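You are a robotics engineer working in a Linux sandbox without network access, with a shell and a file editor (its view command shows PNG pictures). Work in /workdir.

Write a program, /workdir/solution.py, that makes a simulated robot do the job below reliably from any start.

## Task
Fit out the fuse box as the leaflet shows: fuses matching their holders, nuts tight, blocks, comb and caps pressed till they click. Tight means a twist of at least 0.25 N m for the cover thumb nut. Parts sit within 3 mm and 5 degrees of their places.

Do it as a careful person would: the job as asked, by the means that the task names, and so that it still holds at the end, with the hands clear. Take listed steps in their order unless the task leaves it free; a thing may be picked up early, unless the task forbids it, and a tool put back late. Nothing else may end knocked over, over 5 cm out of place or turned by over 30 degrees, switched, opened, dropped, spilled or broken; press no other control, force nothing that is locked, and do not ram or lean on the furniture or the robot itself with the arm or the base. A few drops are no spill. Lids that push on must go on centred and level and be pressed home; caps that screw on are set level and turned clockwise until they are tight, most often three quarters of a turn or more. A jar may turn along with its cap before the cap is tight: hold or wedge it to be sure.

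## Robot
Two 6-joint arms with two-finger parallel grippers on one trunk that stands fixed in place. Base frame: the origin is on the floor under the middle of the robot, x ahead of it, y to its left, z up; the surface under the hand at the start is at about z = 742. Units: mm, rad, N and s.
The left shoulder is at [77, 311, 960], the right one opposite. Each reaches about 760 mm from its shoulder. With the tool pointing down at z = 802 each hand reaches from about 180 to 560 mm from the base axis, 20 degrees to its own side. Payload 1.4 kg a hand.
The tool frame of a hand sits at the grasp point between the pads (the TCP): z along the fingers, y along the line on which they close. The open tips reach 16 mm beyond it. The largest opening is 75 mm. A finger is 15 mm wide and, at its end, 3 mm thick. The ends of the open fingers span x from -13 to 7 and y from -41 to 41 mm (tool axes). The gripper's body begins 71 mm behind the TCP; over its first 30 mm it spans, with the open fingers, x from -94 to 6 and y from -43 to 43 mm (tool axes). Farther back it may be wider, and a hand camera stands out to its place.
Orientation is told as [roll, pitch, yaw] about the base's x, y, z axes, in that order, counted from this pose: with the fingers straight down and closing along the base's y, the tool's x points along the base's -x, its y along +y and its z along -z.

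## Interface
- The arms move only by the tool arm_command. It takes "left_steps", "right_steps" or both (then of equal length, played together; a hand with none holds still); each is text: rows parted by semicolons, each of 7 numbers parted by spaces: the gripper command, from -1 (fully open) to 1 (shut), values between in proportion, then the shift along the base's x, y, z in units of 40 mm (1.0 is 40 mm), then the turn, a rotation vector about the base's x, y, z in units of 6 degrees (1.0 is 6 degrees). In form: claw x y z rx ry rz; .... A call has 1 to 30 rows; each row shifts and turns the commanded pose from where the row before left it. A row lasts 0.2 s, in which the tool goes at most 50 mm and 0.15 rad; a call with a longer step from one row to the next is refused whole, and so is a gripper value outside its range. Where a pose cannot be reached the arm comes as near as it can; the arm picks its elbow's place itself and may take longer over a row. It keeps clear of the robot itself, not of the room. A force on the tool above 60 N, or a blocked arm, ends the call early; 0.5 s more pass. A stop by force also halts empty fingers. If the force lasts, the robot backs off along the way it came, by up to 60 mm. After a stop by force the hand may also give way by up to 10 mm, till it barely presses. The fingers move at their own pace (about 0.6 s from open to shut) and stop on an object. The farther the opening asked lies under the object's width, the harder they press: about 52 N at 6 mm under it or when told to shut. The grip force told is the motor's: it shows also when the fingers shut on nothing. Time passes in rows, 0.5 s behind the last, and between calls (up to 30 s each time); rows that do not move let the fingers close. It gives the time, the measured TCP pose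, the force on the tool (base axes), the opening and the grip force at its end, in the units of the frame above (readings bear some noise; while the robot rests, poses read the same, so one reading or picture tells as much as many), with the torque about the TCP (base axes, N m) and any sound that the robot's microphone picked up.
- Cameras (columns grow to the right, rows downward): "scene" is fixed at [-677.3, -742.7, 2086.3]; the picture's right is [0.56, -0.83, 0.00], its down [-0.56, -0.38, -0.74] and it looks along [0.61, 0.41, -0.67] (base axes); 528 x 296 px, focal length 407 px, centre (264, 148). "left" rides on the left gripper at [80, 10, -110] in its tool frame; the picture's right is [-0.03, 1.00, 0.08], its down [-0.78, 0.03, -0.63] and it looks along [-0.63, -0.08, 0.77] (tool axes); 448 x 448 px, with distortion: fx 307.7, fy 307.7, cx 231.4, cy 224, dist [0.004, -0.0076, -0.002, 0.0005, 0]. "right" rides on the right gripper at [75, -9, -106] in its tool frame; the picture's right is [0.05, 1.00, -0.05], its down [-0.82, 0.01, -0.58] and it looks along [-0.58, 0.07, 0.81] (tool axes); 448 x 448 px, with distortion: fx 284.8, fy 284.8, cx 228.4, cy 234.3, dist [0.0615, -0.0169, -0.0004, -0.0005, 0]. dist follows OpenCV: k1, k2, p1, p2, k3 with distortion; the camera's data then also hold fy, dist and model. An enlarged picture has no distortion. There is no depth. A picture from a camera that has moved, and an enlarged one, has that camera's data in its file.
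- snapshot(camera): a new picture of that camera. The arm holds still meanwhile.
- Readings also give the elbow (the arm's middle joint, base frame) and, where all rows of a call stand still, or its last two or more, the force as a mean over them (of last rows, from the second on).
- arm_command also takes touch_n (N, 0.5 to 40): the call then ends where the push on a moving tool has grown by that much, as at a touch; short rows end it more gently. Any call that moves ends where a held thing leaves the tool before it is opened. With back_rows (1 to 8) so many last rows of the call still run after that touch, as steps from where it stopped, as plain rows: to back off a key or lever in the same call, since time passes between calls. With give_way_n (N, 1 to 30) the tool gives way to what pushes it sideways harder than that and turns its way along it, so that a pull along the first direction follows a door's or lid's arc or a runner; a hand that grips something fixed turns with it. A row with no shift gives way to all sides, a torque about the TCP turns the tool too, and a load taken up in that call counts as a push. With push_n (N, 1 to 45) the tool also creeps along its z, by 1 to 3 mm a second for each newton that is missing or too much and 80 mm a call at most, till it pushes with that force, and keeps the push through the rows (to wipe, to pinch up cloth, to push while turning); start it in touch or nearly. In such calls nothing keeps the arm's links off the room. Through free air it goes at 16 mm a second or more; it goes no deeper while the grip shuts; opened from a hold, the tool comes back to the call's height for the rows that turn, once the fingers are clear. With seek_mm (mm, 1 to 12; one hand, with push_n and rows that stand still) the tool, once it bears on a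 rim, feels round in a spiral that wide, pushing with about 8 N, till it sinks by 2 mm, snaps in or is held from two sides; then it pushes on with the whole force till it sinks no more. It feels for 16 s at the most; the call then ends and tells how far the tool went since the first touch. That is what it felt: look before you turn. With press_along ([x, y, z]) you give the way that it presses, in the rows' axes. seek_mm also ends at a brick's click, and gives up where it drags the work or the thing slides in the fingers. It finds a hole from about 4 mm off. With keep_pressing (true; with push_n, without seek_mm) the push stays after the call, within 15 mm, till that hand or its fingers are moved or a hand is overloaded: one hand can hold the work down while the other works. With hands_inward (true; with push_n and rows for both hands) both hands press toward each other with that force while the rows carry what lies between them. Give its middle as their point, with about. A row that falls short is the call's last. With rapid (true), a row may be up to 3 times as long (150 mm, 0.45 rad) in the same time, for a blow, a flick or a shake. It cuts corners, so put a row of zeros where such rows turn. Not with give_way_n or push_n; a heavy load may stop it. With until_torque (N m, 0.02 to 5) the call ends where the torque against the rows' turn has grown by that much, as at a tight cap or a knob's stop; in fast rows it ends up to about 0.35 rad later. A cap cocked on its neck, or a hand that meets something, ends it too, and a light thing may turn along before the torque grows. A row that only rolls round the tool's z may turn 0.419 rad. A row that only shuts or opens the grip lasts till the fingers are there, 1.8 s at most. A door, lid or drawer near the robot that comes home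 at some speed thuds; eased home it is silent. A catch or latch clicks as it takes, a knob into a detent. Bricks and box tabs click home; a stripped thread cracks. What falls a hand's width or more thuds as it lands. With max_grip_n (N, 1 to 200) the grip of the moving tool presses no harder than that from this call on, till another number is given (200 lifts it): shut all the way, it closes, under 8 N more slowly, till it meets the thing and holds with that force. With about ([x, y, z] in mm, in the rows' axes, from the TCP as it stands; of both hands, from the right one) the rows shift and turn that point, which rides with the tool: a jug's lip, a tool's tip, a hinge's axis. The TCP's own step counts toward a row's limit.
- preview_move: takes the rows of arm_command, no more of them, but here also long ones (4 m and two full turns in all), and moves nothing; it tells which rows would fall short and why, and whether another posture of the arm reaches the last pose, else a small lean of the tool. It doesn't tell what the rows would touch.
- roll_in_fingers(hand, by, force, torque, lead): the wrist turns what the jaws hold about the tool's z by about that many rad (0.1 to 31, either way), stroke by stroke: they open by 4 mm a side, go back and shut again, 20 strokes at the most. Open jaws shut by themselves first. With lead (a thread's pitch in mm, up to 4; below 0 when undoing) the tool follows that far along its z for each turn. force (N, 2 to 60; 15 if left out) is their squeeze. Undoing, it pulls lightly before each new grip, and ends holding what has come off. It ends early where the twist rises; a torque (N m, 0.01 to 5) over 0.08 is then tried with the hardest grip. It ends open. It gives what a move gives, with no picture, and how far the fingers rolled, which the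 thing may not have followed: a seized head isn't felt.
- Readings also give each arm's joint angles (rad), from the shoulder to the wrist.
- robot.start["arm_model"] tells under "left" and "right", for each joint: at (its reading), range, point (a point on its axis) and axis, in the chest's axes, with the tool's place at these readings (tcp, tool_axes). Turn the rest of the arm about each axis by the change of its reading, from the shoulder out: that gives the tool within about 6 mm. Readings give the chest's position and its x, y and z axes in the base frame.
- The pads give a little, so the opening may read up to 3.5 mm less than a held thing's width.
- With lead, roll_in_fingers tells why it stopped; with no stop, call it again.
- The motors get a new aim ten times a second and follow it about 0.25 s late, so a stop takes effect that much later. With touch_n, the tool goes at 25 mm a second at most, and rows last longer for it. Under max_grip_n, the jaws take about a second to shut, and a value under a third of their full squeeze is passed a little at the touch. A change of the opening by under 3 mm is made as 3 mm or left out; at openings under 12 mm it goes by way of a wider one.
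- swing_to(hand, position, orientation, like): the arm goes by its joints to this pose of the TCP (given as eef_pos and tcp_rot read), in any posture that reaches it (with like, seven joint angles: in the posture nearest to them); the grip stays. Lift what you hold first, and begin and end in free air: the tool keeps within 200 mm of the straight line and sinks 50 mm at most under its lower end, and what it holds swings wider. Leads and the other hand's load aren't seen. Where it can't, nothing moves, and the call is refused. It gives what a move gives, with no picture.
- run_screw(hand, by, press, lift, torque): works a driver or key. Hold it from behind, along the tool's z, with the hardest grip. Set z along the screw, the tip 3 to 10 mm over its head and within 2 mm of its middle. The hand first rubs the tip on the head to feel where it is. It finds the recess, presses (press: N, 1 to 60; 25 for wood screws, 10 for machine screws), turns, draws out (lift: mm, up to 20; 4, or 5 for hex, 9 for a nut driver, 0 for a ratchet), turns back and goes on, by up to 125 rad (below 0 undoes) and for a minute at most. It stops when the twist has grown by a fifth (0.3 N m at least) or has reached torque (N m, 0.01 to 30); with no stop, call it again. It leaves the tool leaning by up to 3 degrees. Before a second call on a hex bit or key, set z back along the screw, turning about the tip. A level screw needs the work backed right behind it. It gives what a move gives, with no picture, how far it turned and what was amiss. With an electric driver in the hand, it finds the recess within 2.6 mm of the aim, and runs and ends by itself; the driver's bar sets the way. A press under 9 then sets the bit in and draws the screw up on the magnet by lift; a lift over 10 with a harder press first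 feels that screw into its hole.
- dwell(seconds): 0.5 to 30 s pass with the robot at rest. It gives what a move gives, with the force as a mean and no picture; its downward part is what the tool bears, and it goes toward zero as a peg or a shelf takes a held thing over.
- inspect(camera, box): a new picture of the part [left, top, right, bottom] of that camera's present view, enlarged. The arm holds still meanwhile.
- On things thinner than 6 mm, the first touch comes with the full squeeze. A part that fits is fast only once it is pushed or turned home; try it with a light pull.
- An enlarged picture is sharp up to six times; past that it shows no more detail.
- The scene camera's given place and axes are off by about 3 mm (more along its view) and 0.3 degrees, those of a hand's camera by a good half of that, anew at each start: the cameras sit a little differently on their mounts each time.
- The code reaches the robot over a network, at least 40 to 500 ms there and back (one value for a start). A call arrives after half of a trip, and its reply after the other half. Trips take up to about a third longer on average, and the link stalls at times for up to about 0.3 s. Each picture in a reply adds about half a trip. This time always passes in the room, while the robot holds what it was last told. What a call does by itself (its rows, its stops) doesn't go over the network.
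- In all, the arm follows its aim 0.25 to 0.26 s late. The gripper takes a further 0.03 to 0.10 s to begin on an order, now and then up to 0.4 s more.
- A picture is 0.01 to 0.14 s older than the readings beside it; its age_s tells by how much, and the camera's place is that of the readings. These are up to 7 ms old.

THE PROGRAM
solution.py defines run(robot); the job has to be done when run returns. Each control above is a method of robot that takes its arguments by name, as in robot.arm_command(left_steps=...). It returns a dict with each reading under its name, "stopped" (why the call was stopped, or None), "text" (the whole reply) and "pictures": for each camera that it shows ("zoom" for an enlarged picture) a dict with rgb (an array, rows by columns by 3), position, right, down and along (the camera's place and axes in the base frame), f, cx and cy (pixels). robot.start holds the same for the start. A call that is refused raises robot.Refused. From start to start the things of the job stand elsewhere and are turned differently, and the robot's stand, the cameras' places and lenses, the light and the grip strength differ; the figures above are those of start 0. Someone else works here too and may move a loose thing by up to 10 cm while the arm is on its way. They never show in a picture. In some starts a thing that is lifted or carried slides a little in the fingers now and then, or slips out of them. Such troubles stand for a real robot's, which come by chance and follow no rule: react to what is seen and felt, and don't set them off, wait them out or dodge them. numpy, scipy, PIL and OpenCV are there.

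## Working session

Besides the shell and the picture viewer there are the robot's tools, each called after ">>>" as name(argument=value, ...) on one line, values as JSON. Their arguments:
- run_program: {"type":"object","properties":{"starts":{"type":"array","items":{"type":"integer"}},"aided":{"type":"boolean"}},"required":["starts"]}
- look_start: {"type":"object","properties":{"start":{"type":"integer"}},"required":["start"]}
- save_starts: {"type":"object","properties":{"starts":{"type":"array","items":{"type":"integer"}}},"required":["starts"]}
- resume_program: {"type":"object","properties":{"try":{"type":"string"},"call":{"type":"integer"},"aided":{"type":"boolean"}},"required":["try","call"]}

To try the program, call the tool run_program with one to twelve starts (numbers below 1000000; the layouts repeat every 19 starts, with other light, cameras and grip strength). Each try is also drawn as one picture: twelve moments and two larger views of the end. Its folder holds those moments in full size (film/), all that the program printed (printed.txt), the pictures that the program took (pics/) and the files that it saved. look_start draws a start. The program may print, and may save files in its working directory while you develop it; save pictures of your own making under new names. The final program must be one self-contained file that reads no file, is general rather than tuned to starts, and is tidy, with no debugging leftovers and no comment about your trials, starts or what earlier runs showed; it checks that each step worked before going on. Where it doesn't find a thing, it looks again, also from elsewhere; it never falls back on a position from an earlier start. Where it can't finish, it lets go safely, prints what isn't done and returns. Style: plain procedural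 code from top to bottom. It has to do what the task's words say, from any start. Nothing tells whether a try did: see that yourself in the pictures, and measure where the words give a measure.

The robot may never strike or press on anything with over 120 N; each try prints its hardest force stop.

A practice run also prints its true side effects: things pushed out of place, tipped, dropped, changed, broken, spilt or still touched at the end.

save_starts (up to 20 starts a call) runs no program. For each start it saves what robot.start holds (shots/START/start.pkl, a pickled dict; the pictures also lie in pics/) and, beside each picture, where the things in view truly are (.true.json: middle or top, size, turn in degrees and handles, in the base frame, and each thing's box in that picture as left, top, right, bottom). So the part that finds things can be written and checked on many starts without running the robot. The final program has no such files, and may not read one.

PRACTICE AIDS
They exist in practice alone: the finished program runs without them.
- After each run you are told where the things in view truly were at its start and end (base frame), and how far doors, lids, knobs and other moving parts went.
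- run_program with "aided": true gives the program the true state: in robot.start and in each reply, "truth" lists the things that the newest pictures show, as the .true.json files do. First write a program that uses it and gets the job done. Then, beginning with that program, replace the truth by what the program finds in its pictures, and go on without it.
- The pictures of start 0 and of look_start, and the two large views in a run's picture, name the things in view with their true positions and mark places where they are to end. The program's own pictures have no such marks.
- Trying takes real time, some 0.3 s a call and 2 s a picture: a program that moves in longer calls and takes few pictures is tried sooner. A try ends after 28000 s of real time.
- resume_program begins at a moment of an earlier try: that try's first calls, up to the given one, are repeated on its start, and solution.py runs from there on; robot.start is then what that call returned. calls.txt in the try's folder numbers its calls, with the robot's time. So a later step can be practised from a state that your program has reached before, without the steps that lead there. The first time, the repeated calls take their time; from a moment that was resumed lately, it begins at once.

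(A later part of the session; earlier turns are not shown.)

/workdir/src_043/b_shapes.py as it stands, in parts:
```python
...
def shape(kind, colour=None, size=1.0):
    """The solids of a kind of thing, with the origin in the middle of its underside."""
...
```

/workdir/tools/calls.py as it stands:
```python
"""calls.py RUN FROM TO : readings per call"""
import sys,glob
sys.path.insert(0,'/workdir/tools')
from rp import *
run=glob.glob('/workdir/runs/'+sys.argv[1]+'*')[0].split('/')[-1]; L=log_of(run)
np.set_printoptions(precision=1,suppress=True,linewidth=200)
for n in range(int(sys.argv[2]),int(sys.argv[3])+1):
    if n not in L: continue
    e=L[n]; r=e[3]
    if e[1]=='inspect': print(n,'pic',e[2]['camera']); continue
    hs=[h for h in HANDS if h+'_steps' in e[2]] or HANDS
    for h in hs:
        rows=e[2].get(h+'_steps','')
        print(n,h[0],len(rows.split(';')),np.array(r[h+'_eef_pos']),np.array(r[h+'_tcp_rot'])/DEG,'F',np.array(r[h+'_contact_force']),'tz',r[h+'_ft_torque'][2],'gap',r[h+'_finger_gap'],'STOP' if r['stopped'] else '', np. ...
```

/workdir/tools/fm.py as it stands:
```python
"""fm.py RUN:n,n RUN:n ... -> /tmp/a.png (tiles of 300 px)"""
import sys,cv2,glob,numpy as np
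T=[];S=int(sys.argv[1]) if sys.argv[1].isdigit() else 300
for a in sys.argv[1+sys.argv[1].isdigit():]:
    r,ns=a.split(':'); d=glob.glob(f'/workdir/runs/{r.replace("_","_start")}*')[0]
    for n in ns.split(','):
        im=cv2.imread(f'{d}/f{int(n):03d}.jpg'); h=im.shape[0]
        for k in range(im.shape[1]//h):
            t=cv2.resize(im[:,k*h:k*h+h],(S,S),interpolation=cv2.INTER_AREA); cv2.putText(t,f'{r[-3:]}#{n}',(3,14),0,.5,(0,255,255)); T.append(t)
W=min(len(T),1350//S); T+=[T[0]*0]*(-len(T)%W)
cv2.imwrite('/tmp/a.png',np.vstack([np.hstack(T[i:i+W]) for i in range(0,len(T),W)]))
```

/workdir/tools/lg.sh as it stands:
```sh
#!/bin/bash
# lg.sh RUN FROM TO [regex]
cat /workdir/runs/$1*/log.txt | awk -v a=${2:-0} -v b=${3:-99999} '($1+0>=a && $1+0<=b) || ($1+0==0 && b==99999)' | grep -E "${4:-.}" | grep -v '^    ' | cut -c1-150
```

View /tmp/a.png

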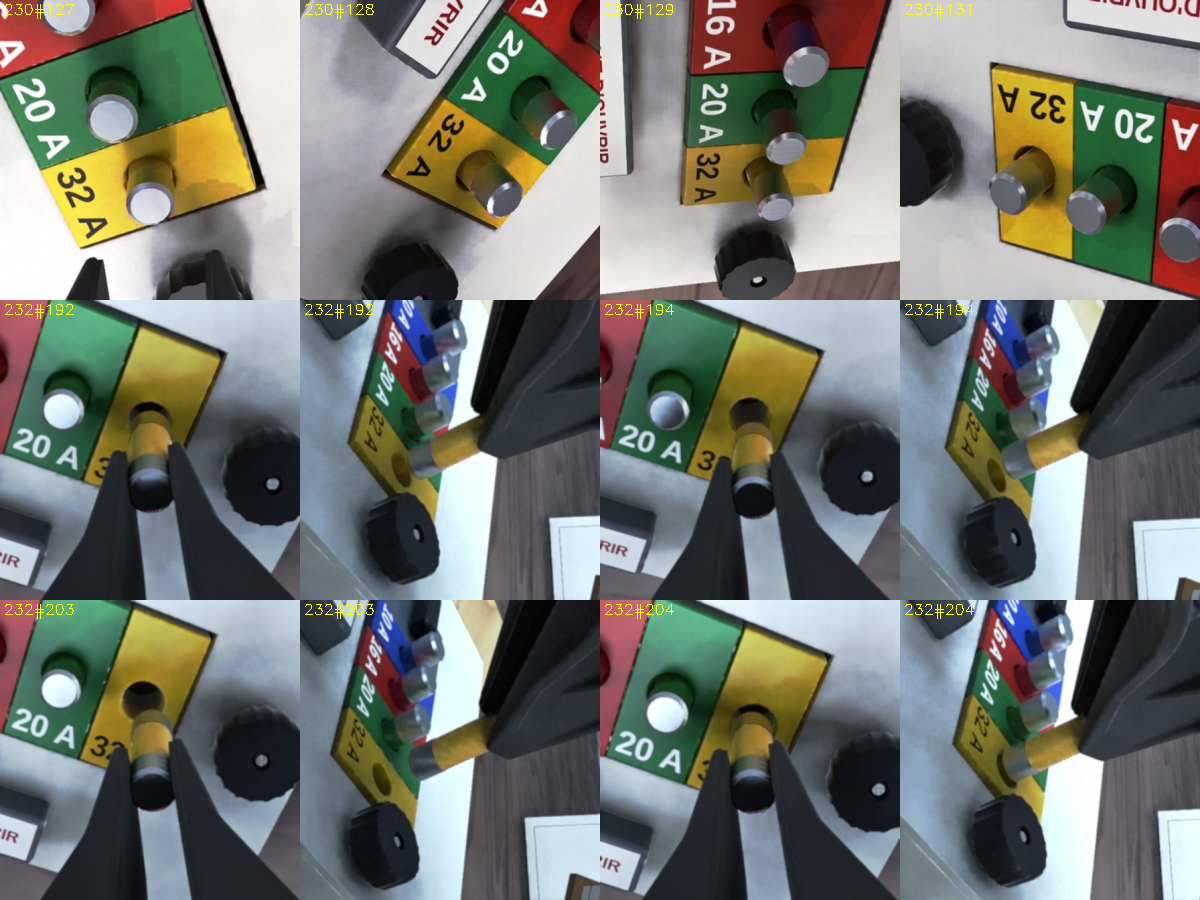

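```bash
cd /workdir && sed -n '1,/^def fit_widely/p' src/c_fit.py; grep -n '"fuse"' -A3 src/b_shapes.py | head -20; python3 - <<'EOF'
import cv2,numpy as np
ims=[]
for n in (192,194,203,204):
    im=cv2.imread(f'/workdir/runs/043_start232/f{n}.jpg'); h=im.shape[0]
    a=im[int(.27*h):int(.77*h),int(.33*h):int(.67*h)]; b=im[int(.33*h):int(.67*h),h+int(.27*h):h+int(.61*h)]
    ims.append(cv2.resize(np.vstack([a[:,:150],b[:,:150]]),None,fx=2,fy=2,interpolation=cv2.INTER_CUBIC))
cv2.imwrite('/tmp/a.png',np.hstack(ims))
EOF
tools/lg.sh 043_start232 1630 1664 'yfuse' | cut -c1-135;  tools/lg.sh 043_start232 1899 1950 'yfuse' | cut -c1-135
```

```text
# ---------------------------------------------------------------------------
# Fitting shapes to pictures
# ---------------------------------------------------------------------------
def project(view, points):
    """Pixels of points that are given in the camera's frame."""
    return points[..., :2] / np.maximum(points[..., 2:], 1.0) * view.f + view.centre


def rays_of(view, pixels):
    flat = (np.asarray(pixels, float) - view.centre) / view.f
    return np.concatenate([flat, np.ones_like(flat[..., :1])], -1)


def cast(rays, bodies):
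    """For each ray of the camera: the depth, body, paint and normal of the first solid that it meets.

    A body is its solids and their pose in the camera's frame."""
    count = len(rays)
    depth, owner = np.full(count, np.inf), np.full(count, -1)
    paint, normal = np.tile(np.array(PAINT["table"], float), (count, 1)), np.zeros((count, 3))
    directions = unit(rays)
    for index, (solids, T) in enumerate(bodies):
        eye, local = inverse(T)[:3, 3], rays @ T[:3, :3]
        middles = apply(T, [s.middle for s in solids])
        least = (middles ** 2).sum(1) - np.array([s.radius for s in solids]) ** 2
        near = middles @ directions.T > np.where(least > 0, np.sqrt(np.abs(least)), -np.inf)[:, None]
        for s, mask in zip(solids, near):
            picked = np.flatnonzero(mask)
            height = s.planes[:, :3] @ eye + s.planes[:, 3]
            front = height > 0
            if not len(picked) or not front.any():
                continue
            nearness = (s.planes[:, :3] / -np.where(height == 0, -1e-9, height)[:, None]) @ local[picked].T
            enter = nearness[front].min(0)
            hit = (enter > nearness[~front].max(0)) & (enter > 1 / depth[picked])
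            picked = picked[hit]
            depth[picked], owner[picked], paint[picked] = 1 / enter[hit], index, PAINT[s.paint]
            normal[picked] = s.planes[front][nearness[front][:, hit].argmin(0), :3] @ T[:3, :3].T
    return depth, owner, paint, normal


def shaded(view, paint, normal):
    """Rough colours under light from above."""
    upward = np.where(normal.any(1), normal @ view.camera[2, :3], 1.0)
    return paint * (0.62 + 0.38 * np.clip(upward, -0.3, 1))[:, None]


def edge_samples(view, solids, T, others, spacing=5.0):
    """Points on those edges of a body that should show in the picture, with the change of colour across them."""
    edges = np.concatenate([s.edges for s in solids])
    trust = np.concatenate([np.full(len(s.edges), s.trust) for s in solids])
    to_eye = unit(inverse(T)[:3, 3] - edges[:, 0])
    facing = np.einsum("ijk,ik->ij", edges[:, 2:], to_eye) > 0
    sharp = (edges[:, 2] * edges[:, 3]).sum(1) < 0.5
    ends = apply(T, edges[:, :2])
    shows = (trust > 0) & facing.any(1) & (sharp | ~facing.all(1)) & (ends[..., 2] > 15).all(1)
    pixels = project(view, ends)
    lengths = np.linalg.norm(pixels[:, 1] - pixels[:, 0], axis=1)
    counts = np.where(shows, np.minimum(lengths / spacing + 0.7, 400), 0).astype(int)
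    line = np.repeat(np.arange(len(edges)), counts)
    share = (np.arange(len(line)) - np.repeat(np.cumsum(counts) - counts, counts) + 0.5) / counts[line]
    points = edges[line, 0] + share[:, None] * (edges[line, 1] - edges[line, 0])
    seen = apply(T, points)
    at = project(view, seen)
    inside = ((at > 3) & (at < np.array(view.image.shape[1::-1]) - 4)).all(1)
    line, share, points, seen, at = line[inside], share[inside], points[inside], seen[inside], at[inside]
    across = unit(pixels[line, 1] - pixels[line, 0])[:, ::-1] * (1, -1)
    sides = np.concatenate([at + k * across for k in (-1.2, 1.2, -5, 5)])
    depth, owner, paint, normal = cast(rays_of(view, sides), [(solids, T)] + others)
    colour = shaded(view, paint, normal).reshape(4, -1, 3)
    depth, owner, normal = depth.reshape(4, -1), owner.reshape(4, -1), normal.reshape(4, -1, 3)
    before = (seen[:, 2] - depth) / (1 + 4 * seen[:, 2] / view.f)
    hidden = (before[:2] > 1).any(0) | ((before > 3) & (owner > 0)).any(0)
    change = colour[1] - colour[0]
    crease = ((normal[0] * normal[1]).sum(1) < 0.5) & (np.abs(before[:2]) < 1).any(0)
    keep = ~hidden & (owner[:2] == 0).any(0) & (crease | (np.abs(change).max(1) > 25))
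    return Record(points=points[keep], at=at[keep], across=across[keep], change=change[keep],
                  line=line[keep], share=share[keep], trust=trust[line[keep]])


def edge_strength(gradient, change):
    """How well colour gradients agree with the expected changes; weak expectations take either sign."""
    size = np.linalg.norm(gradient, axis=-1)
    along = np.maximum((gradient * unit(change)).sum(-1), 0)
    return np.where(np.abs(change).max(-1) > 45, along * along / np.maximum(size, 1e-6), 0.7 * size)


def edge_matches(view, samples, reach):
    """Search across each edge sample, up to reach pixels, for the edge in the picture."""
    steps = np.arange(-reach - 2, reach + 3, dtype=float)
    grid = (samples.at[:, None] + steps[:, None] * samples.across[:, None]).astype(np.float32)
    profile = cv2.remap(view.image, grid[..., 0], grid[..., 1], cv2.INTER_LINEAR, borderMode=cv2.BORDER_REPLICATE)
    pooled, count = profile.astype(np.float32), np.ones(len(profile))
    for k in (1, 2):
        same = samples.line[k:] == samples.line[:-k]
        pooled[k:] += profile[:-k] * same[:, None, None]
        pooled[:-k] += profile[k:] * same[:, None, None]
        count[k:] += same
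        count[:-k] += same
    pooled /= count[:, None, None]
    strength = edge_strength(pooled[:, 2:] - pooled[:, :-2], samples.change[:, None])
    peak = (strength[:, 1:-1] >= strength[:, :-2]) & (strength[:, 1:-1] > strength[:, 2:])
    contrast = strength[:, 1:-1] / (pooled[:, 2:-2].mean(2) + 25)
    best = (peak * np.sqrt(contrast) * np.exp(-0.7 * (steps[2:-2] / reach) ** 2)).argmax(1)
    rows = np.arange(len(best))
    a, b, c = (strength[rows, best + k] for k in range(3))
    offset = steps[best + 2] + np.clip(0.5 * (a - c) / np.minimum(a - 2 * b + c, -1e-6), -0.5, 0.5)
    samples.quality = peak[rows, best] * np.clip((contrast[rows, best] - 0.05) / 0.2, 0, 1)
    samples.found = (samples.at * samples.across).sum(1) + offset
    return samples


def edge_equations(view, samples, T):
    """Pixel errors of matched edges, and their slopes for a turn and a shift of the body in its own frame."""
    seen = apply(T, samples.points)
    errors = (project(view, seen) * samples.across).sum(1) - samples.found
    outward = -(seen[:, :2] * samples.across).sum(1, keepdims=True) / seen[:, 2:]
    slope = (np.concatenate([samples.across, outward], 1) * view.f / seen[:, 2:]) @ T[:3, :3]
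    return errors, np.concatenate([np.cross(samples.points, slope), slope], 1)


def all_round(samples):
    """The share of the edges that agree with the picture, on the worse four of a body's eight sides."""
    sides = (np.arctan2(*(samples.at - (samples.at.min(0) + samples.at.max(0)) / 2).T) // (45 * DEG)).astype(int) % 8
    return np.sort(np.bincount(sides, samples.agreeing, 8) / (np.bincount(sides, samples.trust, 8) + 1))[:4].mean()


def fit_edges(views, solids, T, others, spread, reaches, frame=np.eye(4)):
    """Lay a body's edges onto those in the views, searching within these reaches (mm) in turn.

    Spread is how far the pose T may be off: in degrees about the frame's axes, and in mm along them."""
    axes = np.kron(np.diag([1 / DEG, 1]), frame[:3, :3].T @ T[:3, :3])
    start, prior = T, axes.T @ np.diag(np.array(spread, float) ** -2) @ axes
    for reach in reaches:
        matches = []
        for view in views:
            to_camera = inverse(view.camera)
            hiding = [(s, to_camera @ P) for s, P in others] + view.riders
            samples = edge_samples(view, solids, to_camera @ T, hiding)
            if len(samples.at) > 5:
                samples.scale = view.f / apply(to_camera @ T, samples.points)[:, 2].mean()
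                samples.reach = int(np.clip(reach * samples.scale, 2, 30))
                matches.append((view, edge_matches(view, samples, samples.reach)))
        if not matches:
            return Record(T=start, information=prior, support=0.0, seen=0.0, all_round=0.0)
        for narrowing in (1, 2, 4, 4):
            information, gradient = prior.copy(), prior @ difference(start, T)
            for view, samples in matches:
                errors, slopes = edge_equations(view, samples, inverse(view.camera) @ T)
                weights = samples.quality * samples.trust
                samples.agreeing = weights * np.exp(-0.5 * (errors / (0.8 + 0.25 * samples.scale)) ** 2)
                doubt = (0.5 + (0.15 * samples.scale) ** 2) * (1 + 0.6 * samples.scale)
                weights = weights / doubt / (1 + (errors * narrowing / samples.reach) ** 2)
                information += slopes.T @ (slopes * weights[:, None])
                gradient += slopes.T @ (weights * errors)
            T = nudged(T, -np.linalg.solve(information, gradient))
    agreeing, trust, seen = np.sum([(s.agreeing.sum(), s.trust.sum(), 5 * len(s.at) / s.scale) for _, s in matches], 0)
    return Record(T=T, information=information, support=agreeing / trust, seen=seen, all_round=all_round(matches[0][1]))


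def fit_widely(views, solids, T, others, spread, reaches, frame=np.eye(4)):
55:BLOCKS, ROUND, LARGE = ("isolator", "holder"), ("fuse", "cap", "nut"), ("box", "cover", "rack")
56-CLICKING = ("isolator", "holder", "comb", "cap")
57-SHOULDER_Z, NOSE_Z, NOSE_Y, TERMINAL_Y = 29.8, 54.0, 22.0, 37.0
58-FLOOR_Z, RAIL_Z, RIM_Z, STUD_X, STUD_Z = 22.8, 30.0, 44.4, 85.0, 89.3
--
114:    if kind == "fuse":
115-        return [rod(0, 0, 5, (0, 9), "table", 0), rod(0, 0, 4.8, (9, 29), colour, 1, 15),
116-                rod(0, 0, 5, (29, 37.2), "table", 0, 15), turned(0, 0, [(5, 37.2), (4.2, 38)], "steel")]
117-    if kind == "cap":
--
140:    turns = {"holder": [(EY, 90), (EY, 180), (EX, 90)], "isolator": [(EY, 90), (EX, 90)], "fuse": [(EY, 90)],
141-             "cap": [(EY, 90), (EY, 180)], "nut": [(EY, 90), (EY, 180)], "comb": [(EX, 90), (EX, -90)]}.get(kind, [])
142-    return [set_on_level(solids, spin(axis, angle * DEG)) for axis, angle in [(EZ, 0)] * (kind != "comb") + turns]
143-
1635 yfuse closed 8.6 9.6 [0.1 -0.1 0.2 -0.7 0.6 1.3] 
1637 yfuse in hand .99 [0.1 -0.1 0.0 -0.4 0.2 -0.7] #188
1643 yfuse measure .71 [-0.3 -1.0 0.2 0.6] .60 [1.6 -1.6 -0.0 0.0 -0.0 -0.4] #189
1649 yfuse measure .71 .57 [0.2 -0.2 0.4 0.3] [0.2 -0.0 -0.1 -1.9] .86 [-1.4 2.0 0.2 0.6 -0.1 2.5] #190
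1649 yfuse off [-1.2 1.9 0.0 0.3 -0.9 38] (2, 0.5) T? 
1658 yfuse measure .70 .58 [-0.1 2.2 -0.6 0.9] [0.5 1.1 -1.6 -1.8] .72 [-0.4 0.2 0.1 -0.2 -0.2 -0.3] #191
1658 yfuse off [-0.2 0.2 0.3 0.6 1.5 24.6] (4, 1.4) T? 
1664 yfuse measure .69 .58 [-0.1 0.1 -1.0 0.4] [0.7 -0.6 -1.0 -1.8] .62 [0.8 -4.2 -0.1 2.5 0.9 -0.5] #192
1664 yfuse off [0.9 -4.3 -0.1 2.6 0.5 27.0] (2, 0.6) T? 
1899 yfuse measure .69 .57 [0.2 -0.2 0.1 0.8] [0.6 0.2 -0.9 -1.8] .65 [-0.1 5.0 -0.0 -2.9 -0.6 -0.9] #204
1899 yfuse off [-0.5 5.1 -0.1 -2.6 -1.1 23.6] (4, 1.1) T? 
1905 yfuse measure .70 .57 [-0.1 -0.2 0.6 1.1] [0.2 0.5 -0.5 -1.7] .73 [-0.6 0.2 0.0 -0.4 -0.3 0.7] #205
1905 yfuse off [-0.6 -0.3 0.1 -0.3 -0.0 28.0] (2, 0.6) T? 
1909 yfuse peck [0.0 0.0 0.0] (4, 0.4) T? 
1912 yfuse lowered [1.2 -0.0 21.5] [1.7 -2.0 3.8] 
1912 yfuse MISS T? 
1917 yfuse peck [-0.3 1.2 -0.0] (4, 0.3) T? 
1920 yfuse lowered [1.0 0.3 21.0] [-1.6 2.0 3.4] 
1920 yfuse MISS T? 
1927 yfuse peck [-0.9 -0.8 0.0] (5, 0.9) T? 
1936 yfuse lowered [0.1 0.5 -1.4] [-0.9 0.8 2.1] 
1941 yfuse measure .74 [0.0 2.6 -1.4 1.2] .72 [-0.3 0.3 -0.1 2.1 1.0 2.5] #206
1941 yfuse SEATED? .72 [-0.3 0.3 -0.1 -0.3 -0.5 1.2] 
1941 yfuse DONE T? 
```

View /tmp/a.png

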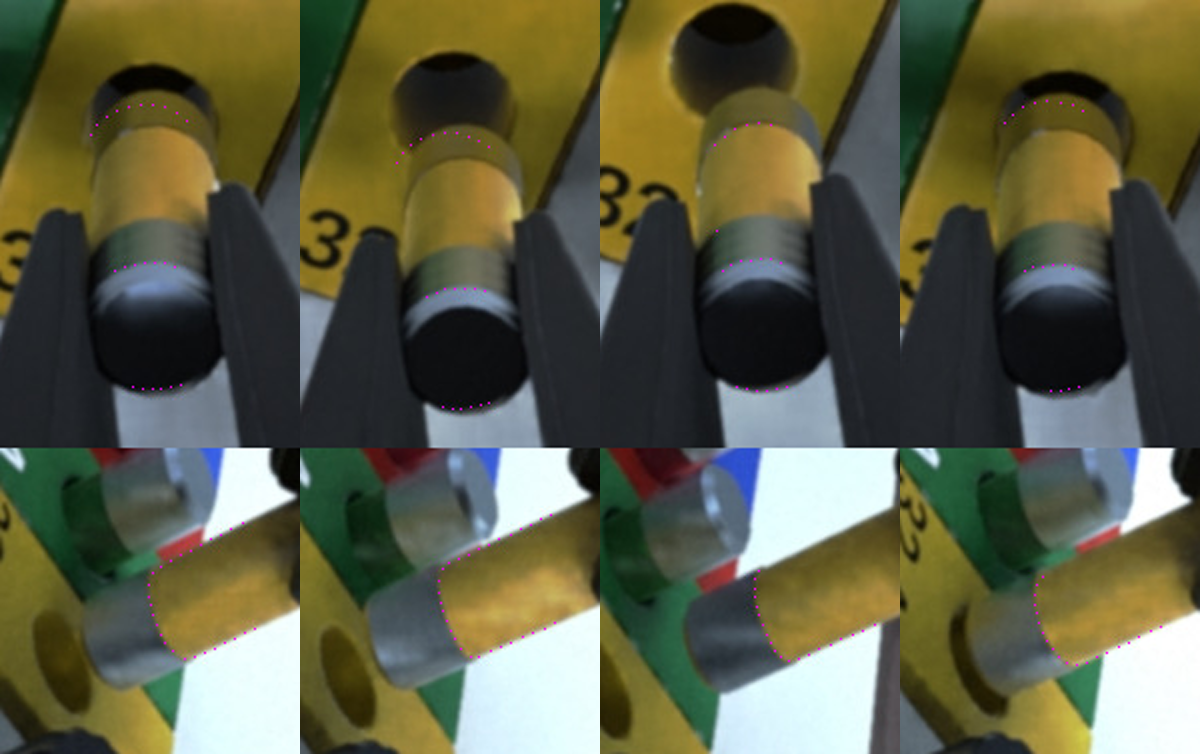

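```bash
cd /workdir && tools/lg.sh 043_start245 540 745 'bhold (LEG|SEAT|DONE|MISS|off|lowered|closed|in hand)|TROU|>>|press' | cut -c1-120 | head -42; echo; tools/lg.sh 043_start245 2060 2120 'SLIDE|dragged|TROU|found' | cut -c1-120; python3 tools/calls.py 043_start245 2078 2084
```

```text
542 bhold LEG right 1.3 seat 25.0 41.5 [299 -413] 
548 bhold closed 41.2 41.5 [0.2 0.0 -0.1 0.7 -1.1 0.8] 
550 bhold in hand .77 [0.1 0.6 -0.1 -1.6 -0.0 0.5] #67
562 bhold off [-0.1 -0.7 -0.1 4.2 -1.5 24.6] (2, 1.6) T[4.2 -1.4 25.5]1 
571 bhold off [-0.0 0.2 -0.3 -0.9 -1.1 17.6] (4, 0.9) T[-1.1 -0.6 18.5]0 
577 bhold off [-0.1 0.0 0.0 -0.5 -1.1 19.5] (2, 0.6) T[-0.1 -0.4 20.5]0 
583 bhold lowered [0.6 -1.4 12.0] [0.5 0.1 4.6] 
583 bhold MISS T[0.1 -1.4 12.9]0 
591 bhold lowered [0.4 -0.4 12.1] [-3.0 -1.7 2.2] 
591 bhold MISS T[-0.6 1.5 12.9]0 
605 bhold lowered [2.0 -2.6 4.5] [-0.4 -0.5 4.5] 
607  press 10 [0.8 -0.4 -0.8] [-1.0 -0.7 9.1] 41.2 
608  press 18 [2.1 -1.4 -2.3] [-2.5 -1.1 15.3] 41.2 
609  press 26 [3.5 -3.4 -4.1] [-2.3 -1.9 23.1] 41.2 
610  press 34 [6.3 -5.7 -10.3] [-0.8 -0.4 28.6] 41.2 
611  press 41 [6.4 -6.3 -11.4] [-4.6 -2.0 35] 41.2 
612  press 47 [6.1 -6.1 -12.0] [-4.7 -3.0 41] 41.2 
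613  press 52 [4.6 -6.0 -12.8] [-7.5 -4.6 45] 41.2 
620 bhold off [0.2 -0.4 0.3 -0.3 -1.5 18.3] (5, 1.4) T[-1.1 -0.7 19.5]1 
625 bhold off [0.1 -0.3 0.3 -0.4 -0.5 20.0] (1, 0.6) T[-0.4 0.6 20.5]1 
632 bhold lowered [-0.7 -0.4 5.4] [0.4 -1.7 5.3] 
634  press 10 [1.2 0.2 -0.9] [-1.7 -1.3 7.0] 41.2 
635  press 18 [1.9 -1.9 -3.8] [-0.9 -1.8 14.3] 41.2 
636  press 26 [4.4 -4.9 -7.4] [-0.0 -1.9 22.0] 41.2 
637  press 34 [5.8 -6.8 -13.2] [1.9 -0.7 26.8] 41.2 
638  press 41 [5.8 -7.0 -14.7] [-0.2 -2.5 33] 41.2 
639  press 47 [5.6 -7.1 -16.0] [-2.6 -4.6 38] 41.2 
640  press 52 [4.6 -6.9 -16.6] [-2.5 -6.3 43] 41.2 
647 bhold off [-1.3 2.0 0.1 -0.8 -0.7 2.2] (0, 0.6) T[0.8 -0.1 2.5]1 
652 bhold off [-1.2 2.0 -0.4 -1.0 -0.6 2.3] (1, 6.4) T[0.6 0.6 2.5]2 
661 bhold off [0.3 -3.7 0.4 0.8 5.5 25.9] (4, 3.5) T[-0.7 5.3 27.5]4 
671 bhold lowered [0.0 -3.2 12.6] [-1.6 -1.6 2.6] 
671 bhold MISS T[0.4 -2.7 13.2]1 
676 bhold lowered [1.2 -4.9 12.6] [-1.3 -1.6 4.4] 
676 bhold MISS T[0.4 -2.7 14.2]1 
681 bhold lowered [0.4 -2.1 12.7] [-1.8 -2.3 2.7] 
681 bhold MISS T[0.6 -3.7 13.2]0 
685 bhold lowered [-1.5 -3.0 12.6] [-0.8 -1.0 2.2] 
685 bhold MISS T[0.1 -1.7 13.2]0 
691 bhold off [-0.3 -0.3 1.0 -0.1 -2.5 16.8] (0, 5.2) T[0.2 -1.8 17.5]0 
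695 bhold off [-0.3 -0.3 1.0 -0.1 -2.5 16.8] (0, 2.7) T[0.2 -1.8 17.5]0 
699 bhold off [-0.3 -0.3 1.0 -0.1 -2.5 16.8] (0, 2.7) T[0.2 -1.8 17.5]0 

2070 box SLIDE 132.2 ('left', array([ 0.62, -0.18, -0.77])) 
2079  dragged [0.2 0.2 6.5] [-0.0 -0.0 -1.3] [-7.5 2.8 13.3] 
2080  dragged [0.5 0.7 5.4] [2.2 -0.9 -2.4] [-11.1 4.7 16.9] 
2081  dragged [0.9 0.9 5.6] [4.4 -1.7 -3.5] [-11.0 3.0 17.3] 
2082  dragged [2.0 0.9 5.3] [6.4 -2.6 -4.0] [-15.8 5.6 18.3] 
2084  TROUBLE stopped in row 2 (left hand): the force on the tool passed its limit at 70 N (the readings are from after 
2095 box found .63 [0.1 -0.7 0.4 0.2] #231
2095 box SLIDE 131.8 ('left', array([ 0.62, -0.18, -0.77])) 
2104  dragged [-0.3 -0.5 -0.2] [0.1 0.1 0.0] [-0.8 0.5 1.5] 
2105  dragged [1.4 0.3 -0.9] [2.1 -0.6 0.2] [-6.0 3.4 3.7] 
2106  dragged [2.3 0.2 -0.5] [4.1 -1.4 0.3] [-7.7 3.6 5.3] 
2107  dragged [2.9 0.1 -0.5] [6.3 -2.2 0.4] [-9.8 4.8 5.1] 
2108  dragged [3.7 -0.2 0.1] [8.4 -3.0 0.4] [-10.9 5.6 5.4] 
2109  dragged [17.4 -11.4 4.8] [7.9 -1.6 -0.5] [-8.1 3.0 0.7] 
2110  dragged [33 -5.4 0.2] [7.5 -2.3 -0.6] [-9.7 6.8 1.5] 
2111  dragged [49 -14.5 4.0] [6.2 -1.8 -1.4] [-5.4 -2.1 -1.3] 
2112  dragged [58 -16.4 -0.6] [6.9 -2.1 -1.3] [-7.6 1.5 -0.3] 
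2113  dragged [67 -20.0 -0.7] [7.4 -2.1 -1.1] [-9.5 4.3 0.9] 
2114  dragged [89 -23.4 5.3] [5.3 -1.9 -2.2] [-5.4 2.0 1.6] 
2115  dragged [90 -23.7 -1.2] [7.2 -2.9 -2.0] [-11.0 6.6 4.9] 
2116  dragged [90 -23.9 -0.6] [9.4 -4.0 -1.8] [-11.8 8.0 4.2] 
2117  dragged [95 -27.5 1.8] [10.7 -4.3 -2.2] [-11.5 6.0 0.6] 
2118  dragged [127 -41 15.2] [6.6 -2.3 -4.0] [-8.0 4.3 1.7] 
2078 l 1 [341.  -51.  763.7] [ -3.4 -39.2 -13.2] F [-5.4  2.8 10. ] tz 0.31 gap 74.7  
2079 l 2 [341.  -51.  763.3] [ -3.4 -39.3 -13.2] F [-7.5  2.8 13.3] tz 0.41 gap 74.7  
2080 l 1 [341.5 -50.6 762.3] [ -1.8 -37.9 -14.8] F [-11.1   4.7  16.9] tz 0.51 gap 74.7  
2081 l 2 [341.9 -50.5 762.6] [ -1.5 -37.5 -15. ] F [-11.    3.   17.3] tz 0.63 gap 74.7  
2082 l 2 [343.  -50.5 762.3] [ -1.5 -37.6 -14.8] F [-15.8   5.6  18.3] tz 0.66 gap 74.7  
2083 l 2 [341.5 -51.7 757.1] [ -2.8 -36.9 -14. ] F [-0.6  0.8  1.3] tz -0.06 gap 74.7 STOP 
2084 l 1 [341.3 -52.  757.1] [ -2.8 -36.9 -14.1] F [-1.1  0.6  1.6] tz -0.05 gap 74.7  
2084 r 1 [ 177.4 -594.1 1088.6] [ -0.5 -24.3 -68.6] F [0.  0.8 0.1] tz 0.01 gap 25.6  
```

```bash
cd /workdir && for d in runs/04[2-3]_*; do awk -v d=$d 'BEGIN{printf "%s: ", substr(d,15,3)} / LEG /{k=$2;h=substr($4,1,1);l=int($7)} / press /{f=$3; if(f==52)printf "!"} /DONE/{if(f)printf "%s%s%d:%d ", substr(k,1,2),toupper(h),l,f; f=0} END{print ""}' $d/log.txt; done; tools/lg.sh 043_start245 745 900 'bhold (LEG|SEAT|DONE|MISS|off|lowered|closed|in hand)|TROU|>>|press' | cut -c1-120 | head -24; python3 tools/fm.py 400 043_245:74
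```

```text
237: 
246: isL20:10 bhR15:41 rhR10:41 ghR5:41 yhR5:41 coL30:18 caR0:34 caR0:41 caR0:34 caR0:41 
228: 
229: isL0:10 bhL0:18 rhL0:18 ghL0:18 yhL0:18 coL35:10 caR20:34 caR15:41 caL0:41 caR5:41 
230: isL0:41 bhL0:26 rhL0:26 ghL0:26 yhL0:26 coL40:26 caR30:10 caR30:10 caL25:18 caL0:10 
231: isL0:34 bhL0:18 rhL0:18 ghL0:18 yhL0:26 coR30:41 caL0:26 caR30:34 caL0:34 caR25:41 
232: isR15:41 bhL10:18 rhL15:18 ghL20:18 yhL20:26 coL30:18 caR0:41 caR20:41 caR0:34 caR0:34 
233: isL0:26 bhR25:18 rhL10:18 ghL10:18 yhL15:18 coL25:10 
234: isL0:18 bhL0:34 rhL5:26 ghL10:34 yhL10:34 coR30:41 
236: isL0:18 bhL0:34 rhR25:0 ghL10:26 yhL10:26 coR30:10 
240: isL0:10 bhR20:18 rhL15:18 ghL15:18 yhR5:18 coR10:18 caR0:18 caR0:18 caR0:18 caR0:26 
244: 
245: isR5:41 !!!bhR25:47 rhR25:18 ghR25:18 yhR25:18 coL25:18 caR0:26 caR0:26 caR0:34 caR0:34 
256: 
751 bhold in hand .77 [-0.3 0.9 -0.1 -0.2 -0.1 0.1] #80
763 bhold LEG right 1.8 seat 25.0 41.5 [301 -409] 
773 bhold closed 41.2 41.5 [0.1 0.1 0.0 0.0 -0.4 0.8] 
775 bhold in hand .28 [-0.1 30 7.9 -3.5 0.5 -2.5] #84
776  >> stopped in row 1 (right hand): the held thing left the tool; the commanded pose is now the measured one 
777  TROUBLE stopped in row 1 (right hand): the held thing left the tool; the commanded pose is now the measured one @ f
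790 bhold LEG right 2.3 seat 25.0 41.5 [306 -410] 
796 bhold closed 41.2 41.5 [-0.0 0.1 0.2 0.7 -0.3 -0.1] 
798 bhold in hand .75 [-0.2 0.4 0.2 -1.1 -0.1 0.2] #88
810 bhold off [-0.0 -0.8 -0.0 3.9 0.2 25.2] (2, 1.6) T[3.7 0.2 25.5]1 
819 bhold off [-0.4 -0.1 0.1 -0.4 -1.9 19.0] (4, 1.8) T[0.2 -1.8 19.5]0 
826 bhold off [0.1 0.3 0.1 -0.5 -0.1 19.9] (3, 0.6) T[-0.4 0.1 20.5]0 
832 bhold lowered [-0.4 0.4 4.0] [-2.1 -1.4 3.4] 
834  press 10 [1.1 -0.4 -1.0] [0.0 0.0 8.0] 41.2 
835  press 18 [2.6 -2.2 -3.9] [0.2 -0.4 14.6] 41.2 
836  press 26 [5.2 -4.5 -7.4] [-0.4 -1.2 21.9] 41.2 
837  press 34 [6.6 -6.8 -12.9] [1.4 -0.4 26.8] 41.2 
838  press 41 [6.0 -7.8 -14.5] [-0.8 -2.1 33] 41.2 
839  >> heard: snap 
839  press 47 [5.8 -8.2 -16.2] [-1.4 -3.9 39] 41.2 
842 bhold DONE T[0.6 0.4 0.5]2 
```

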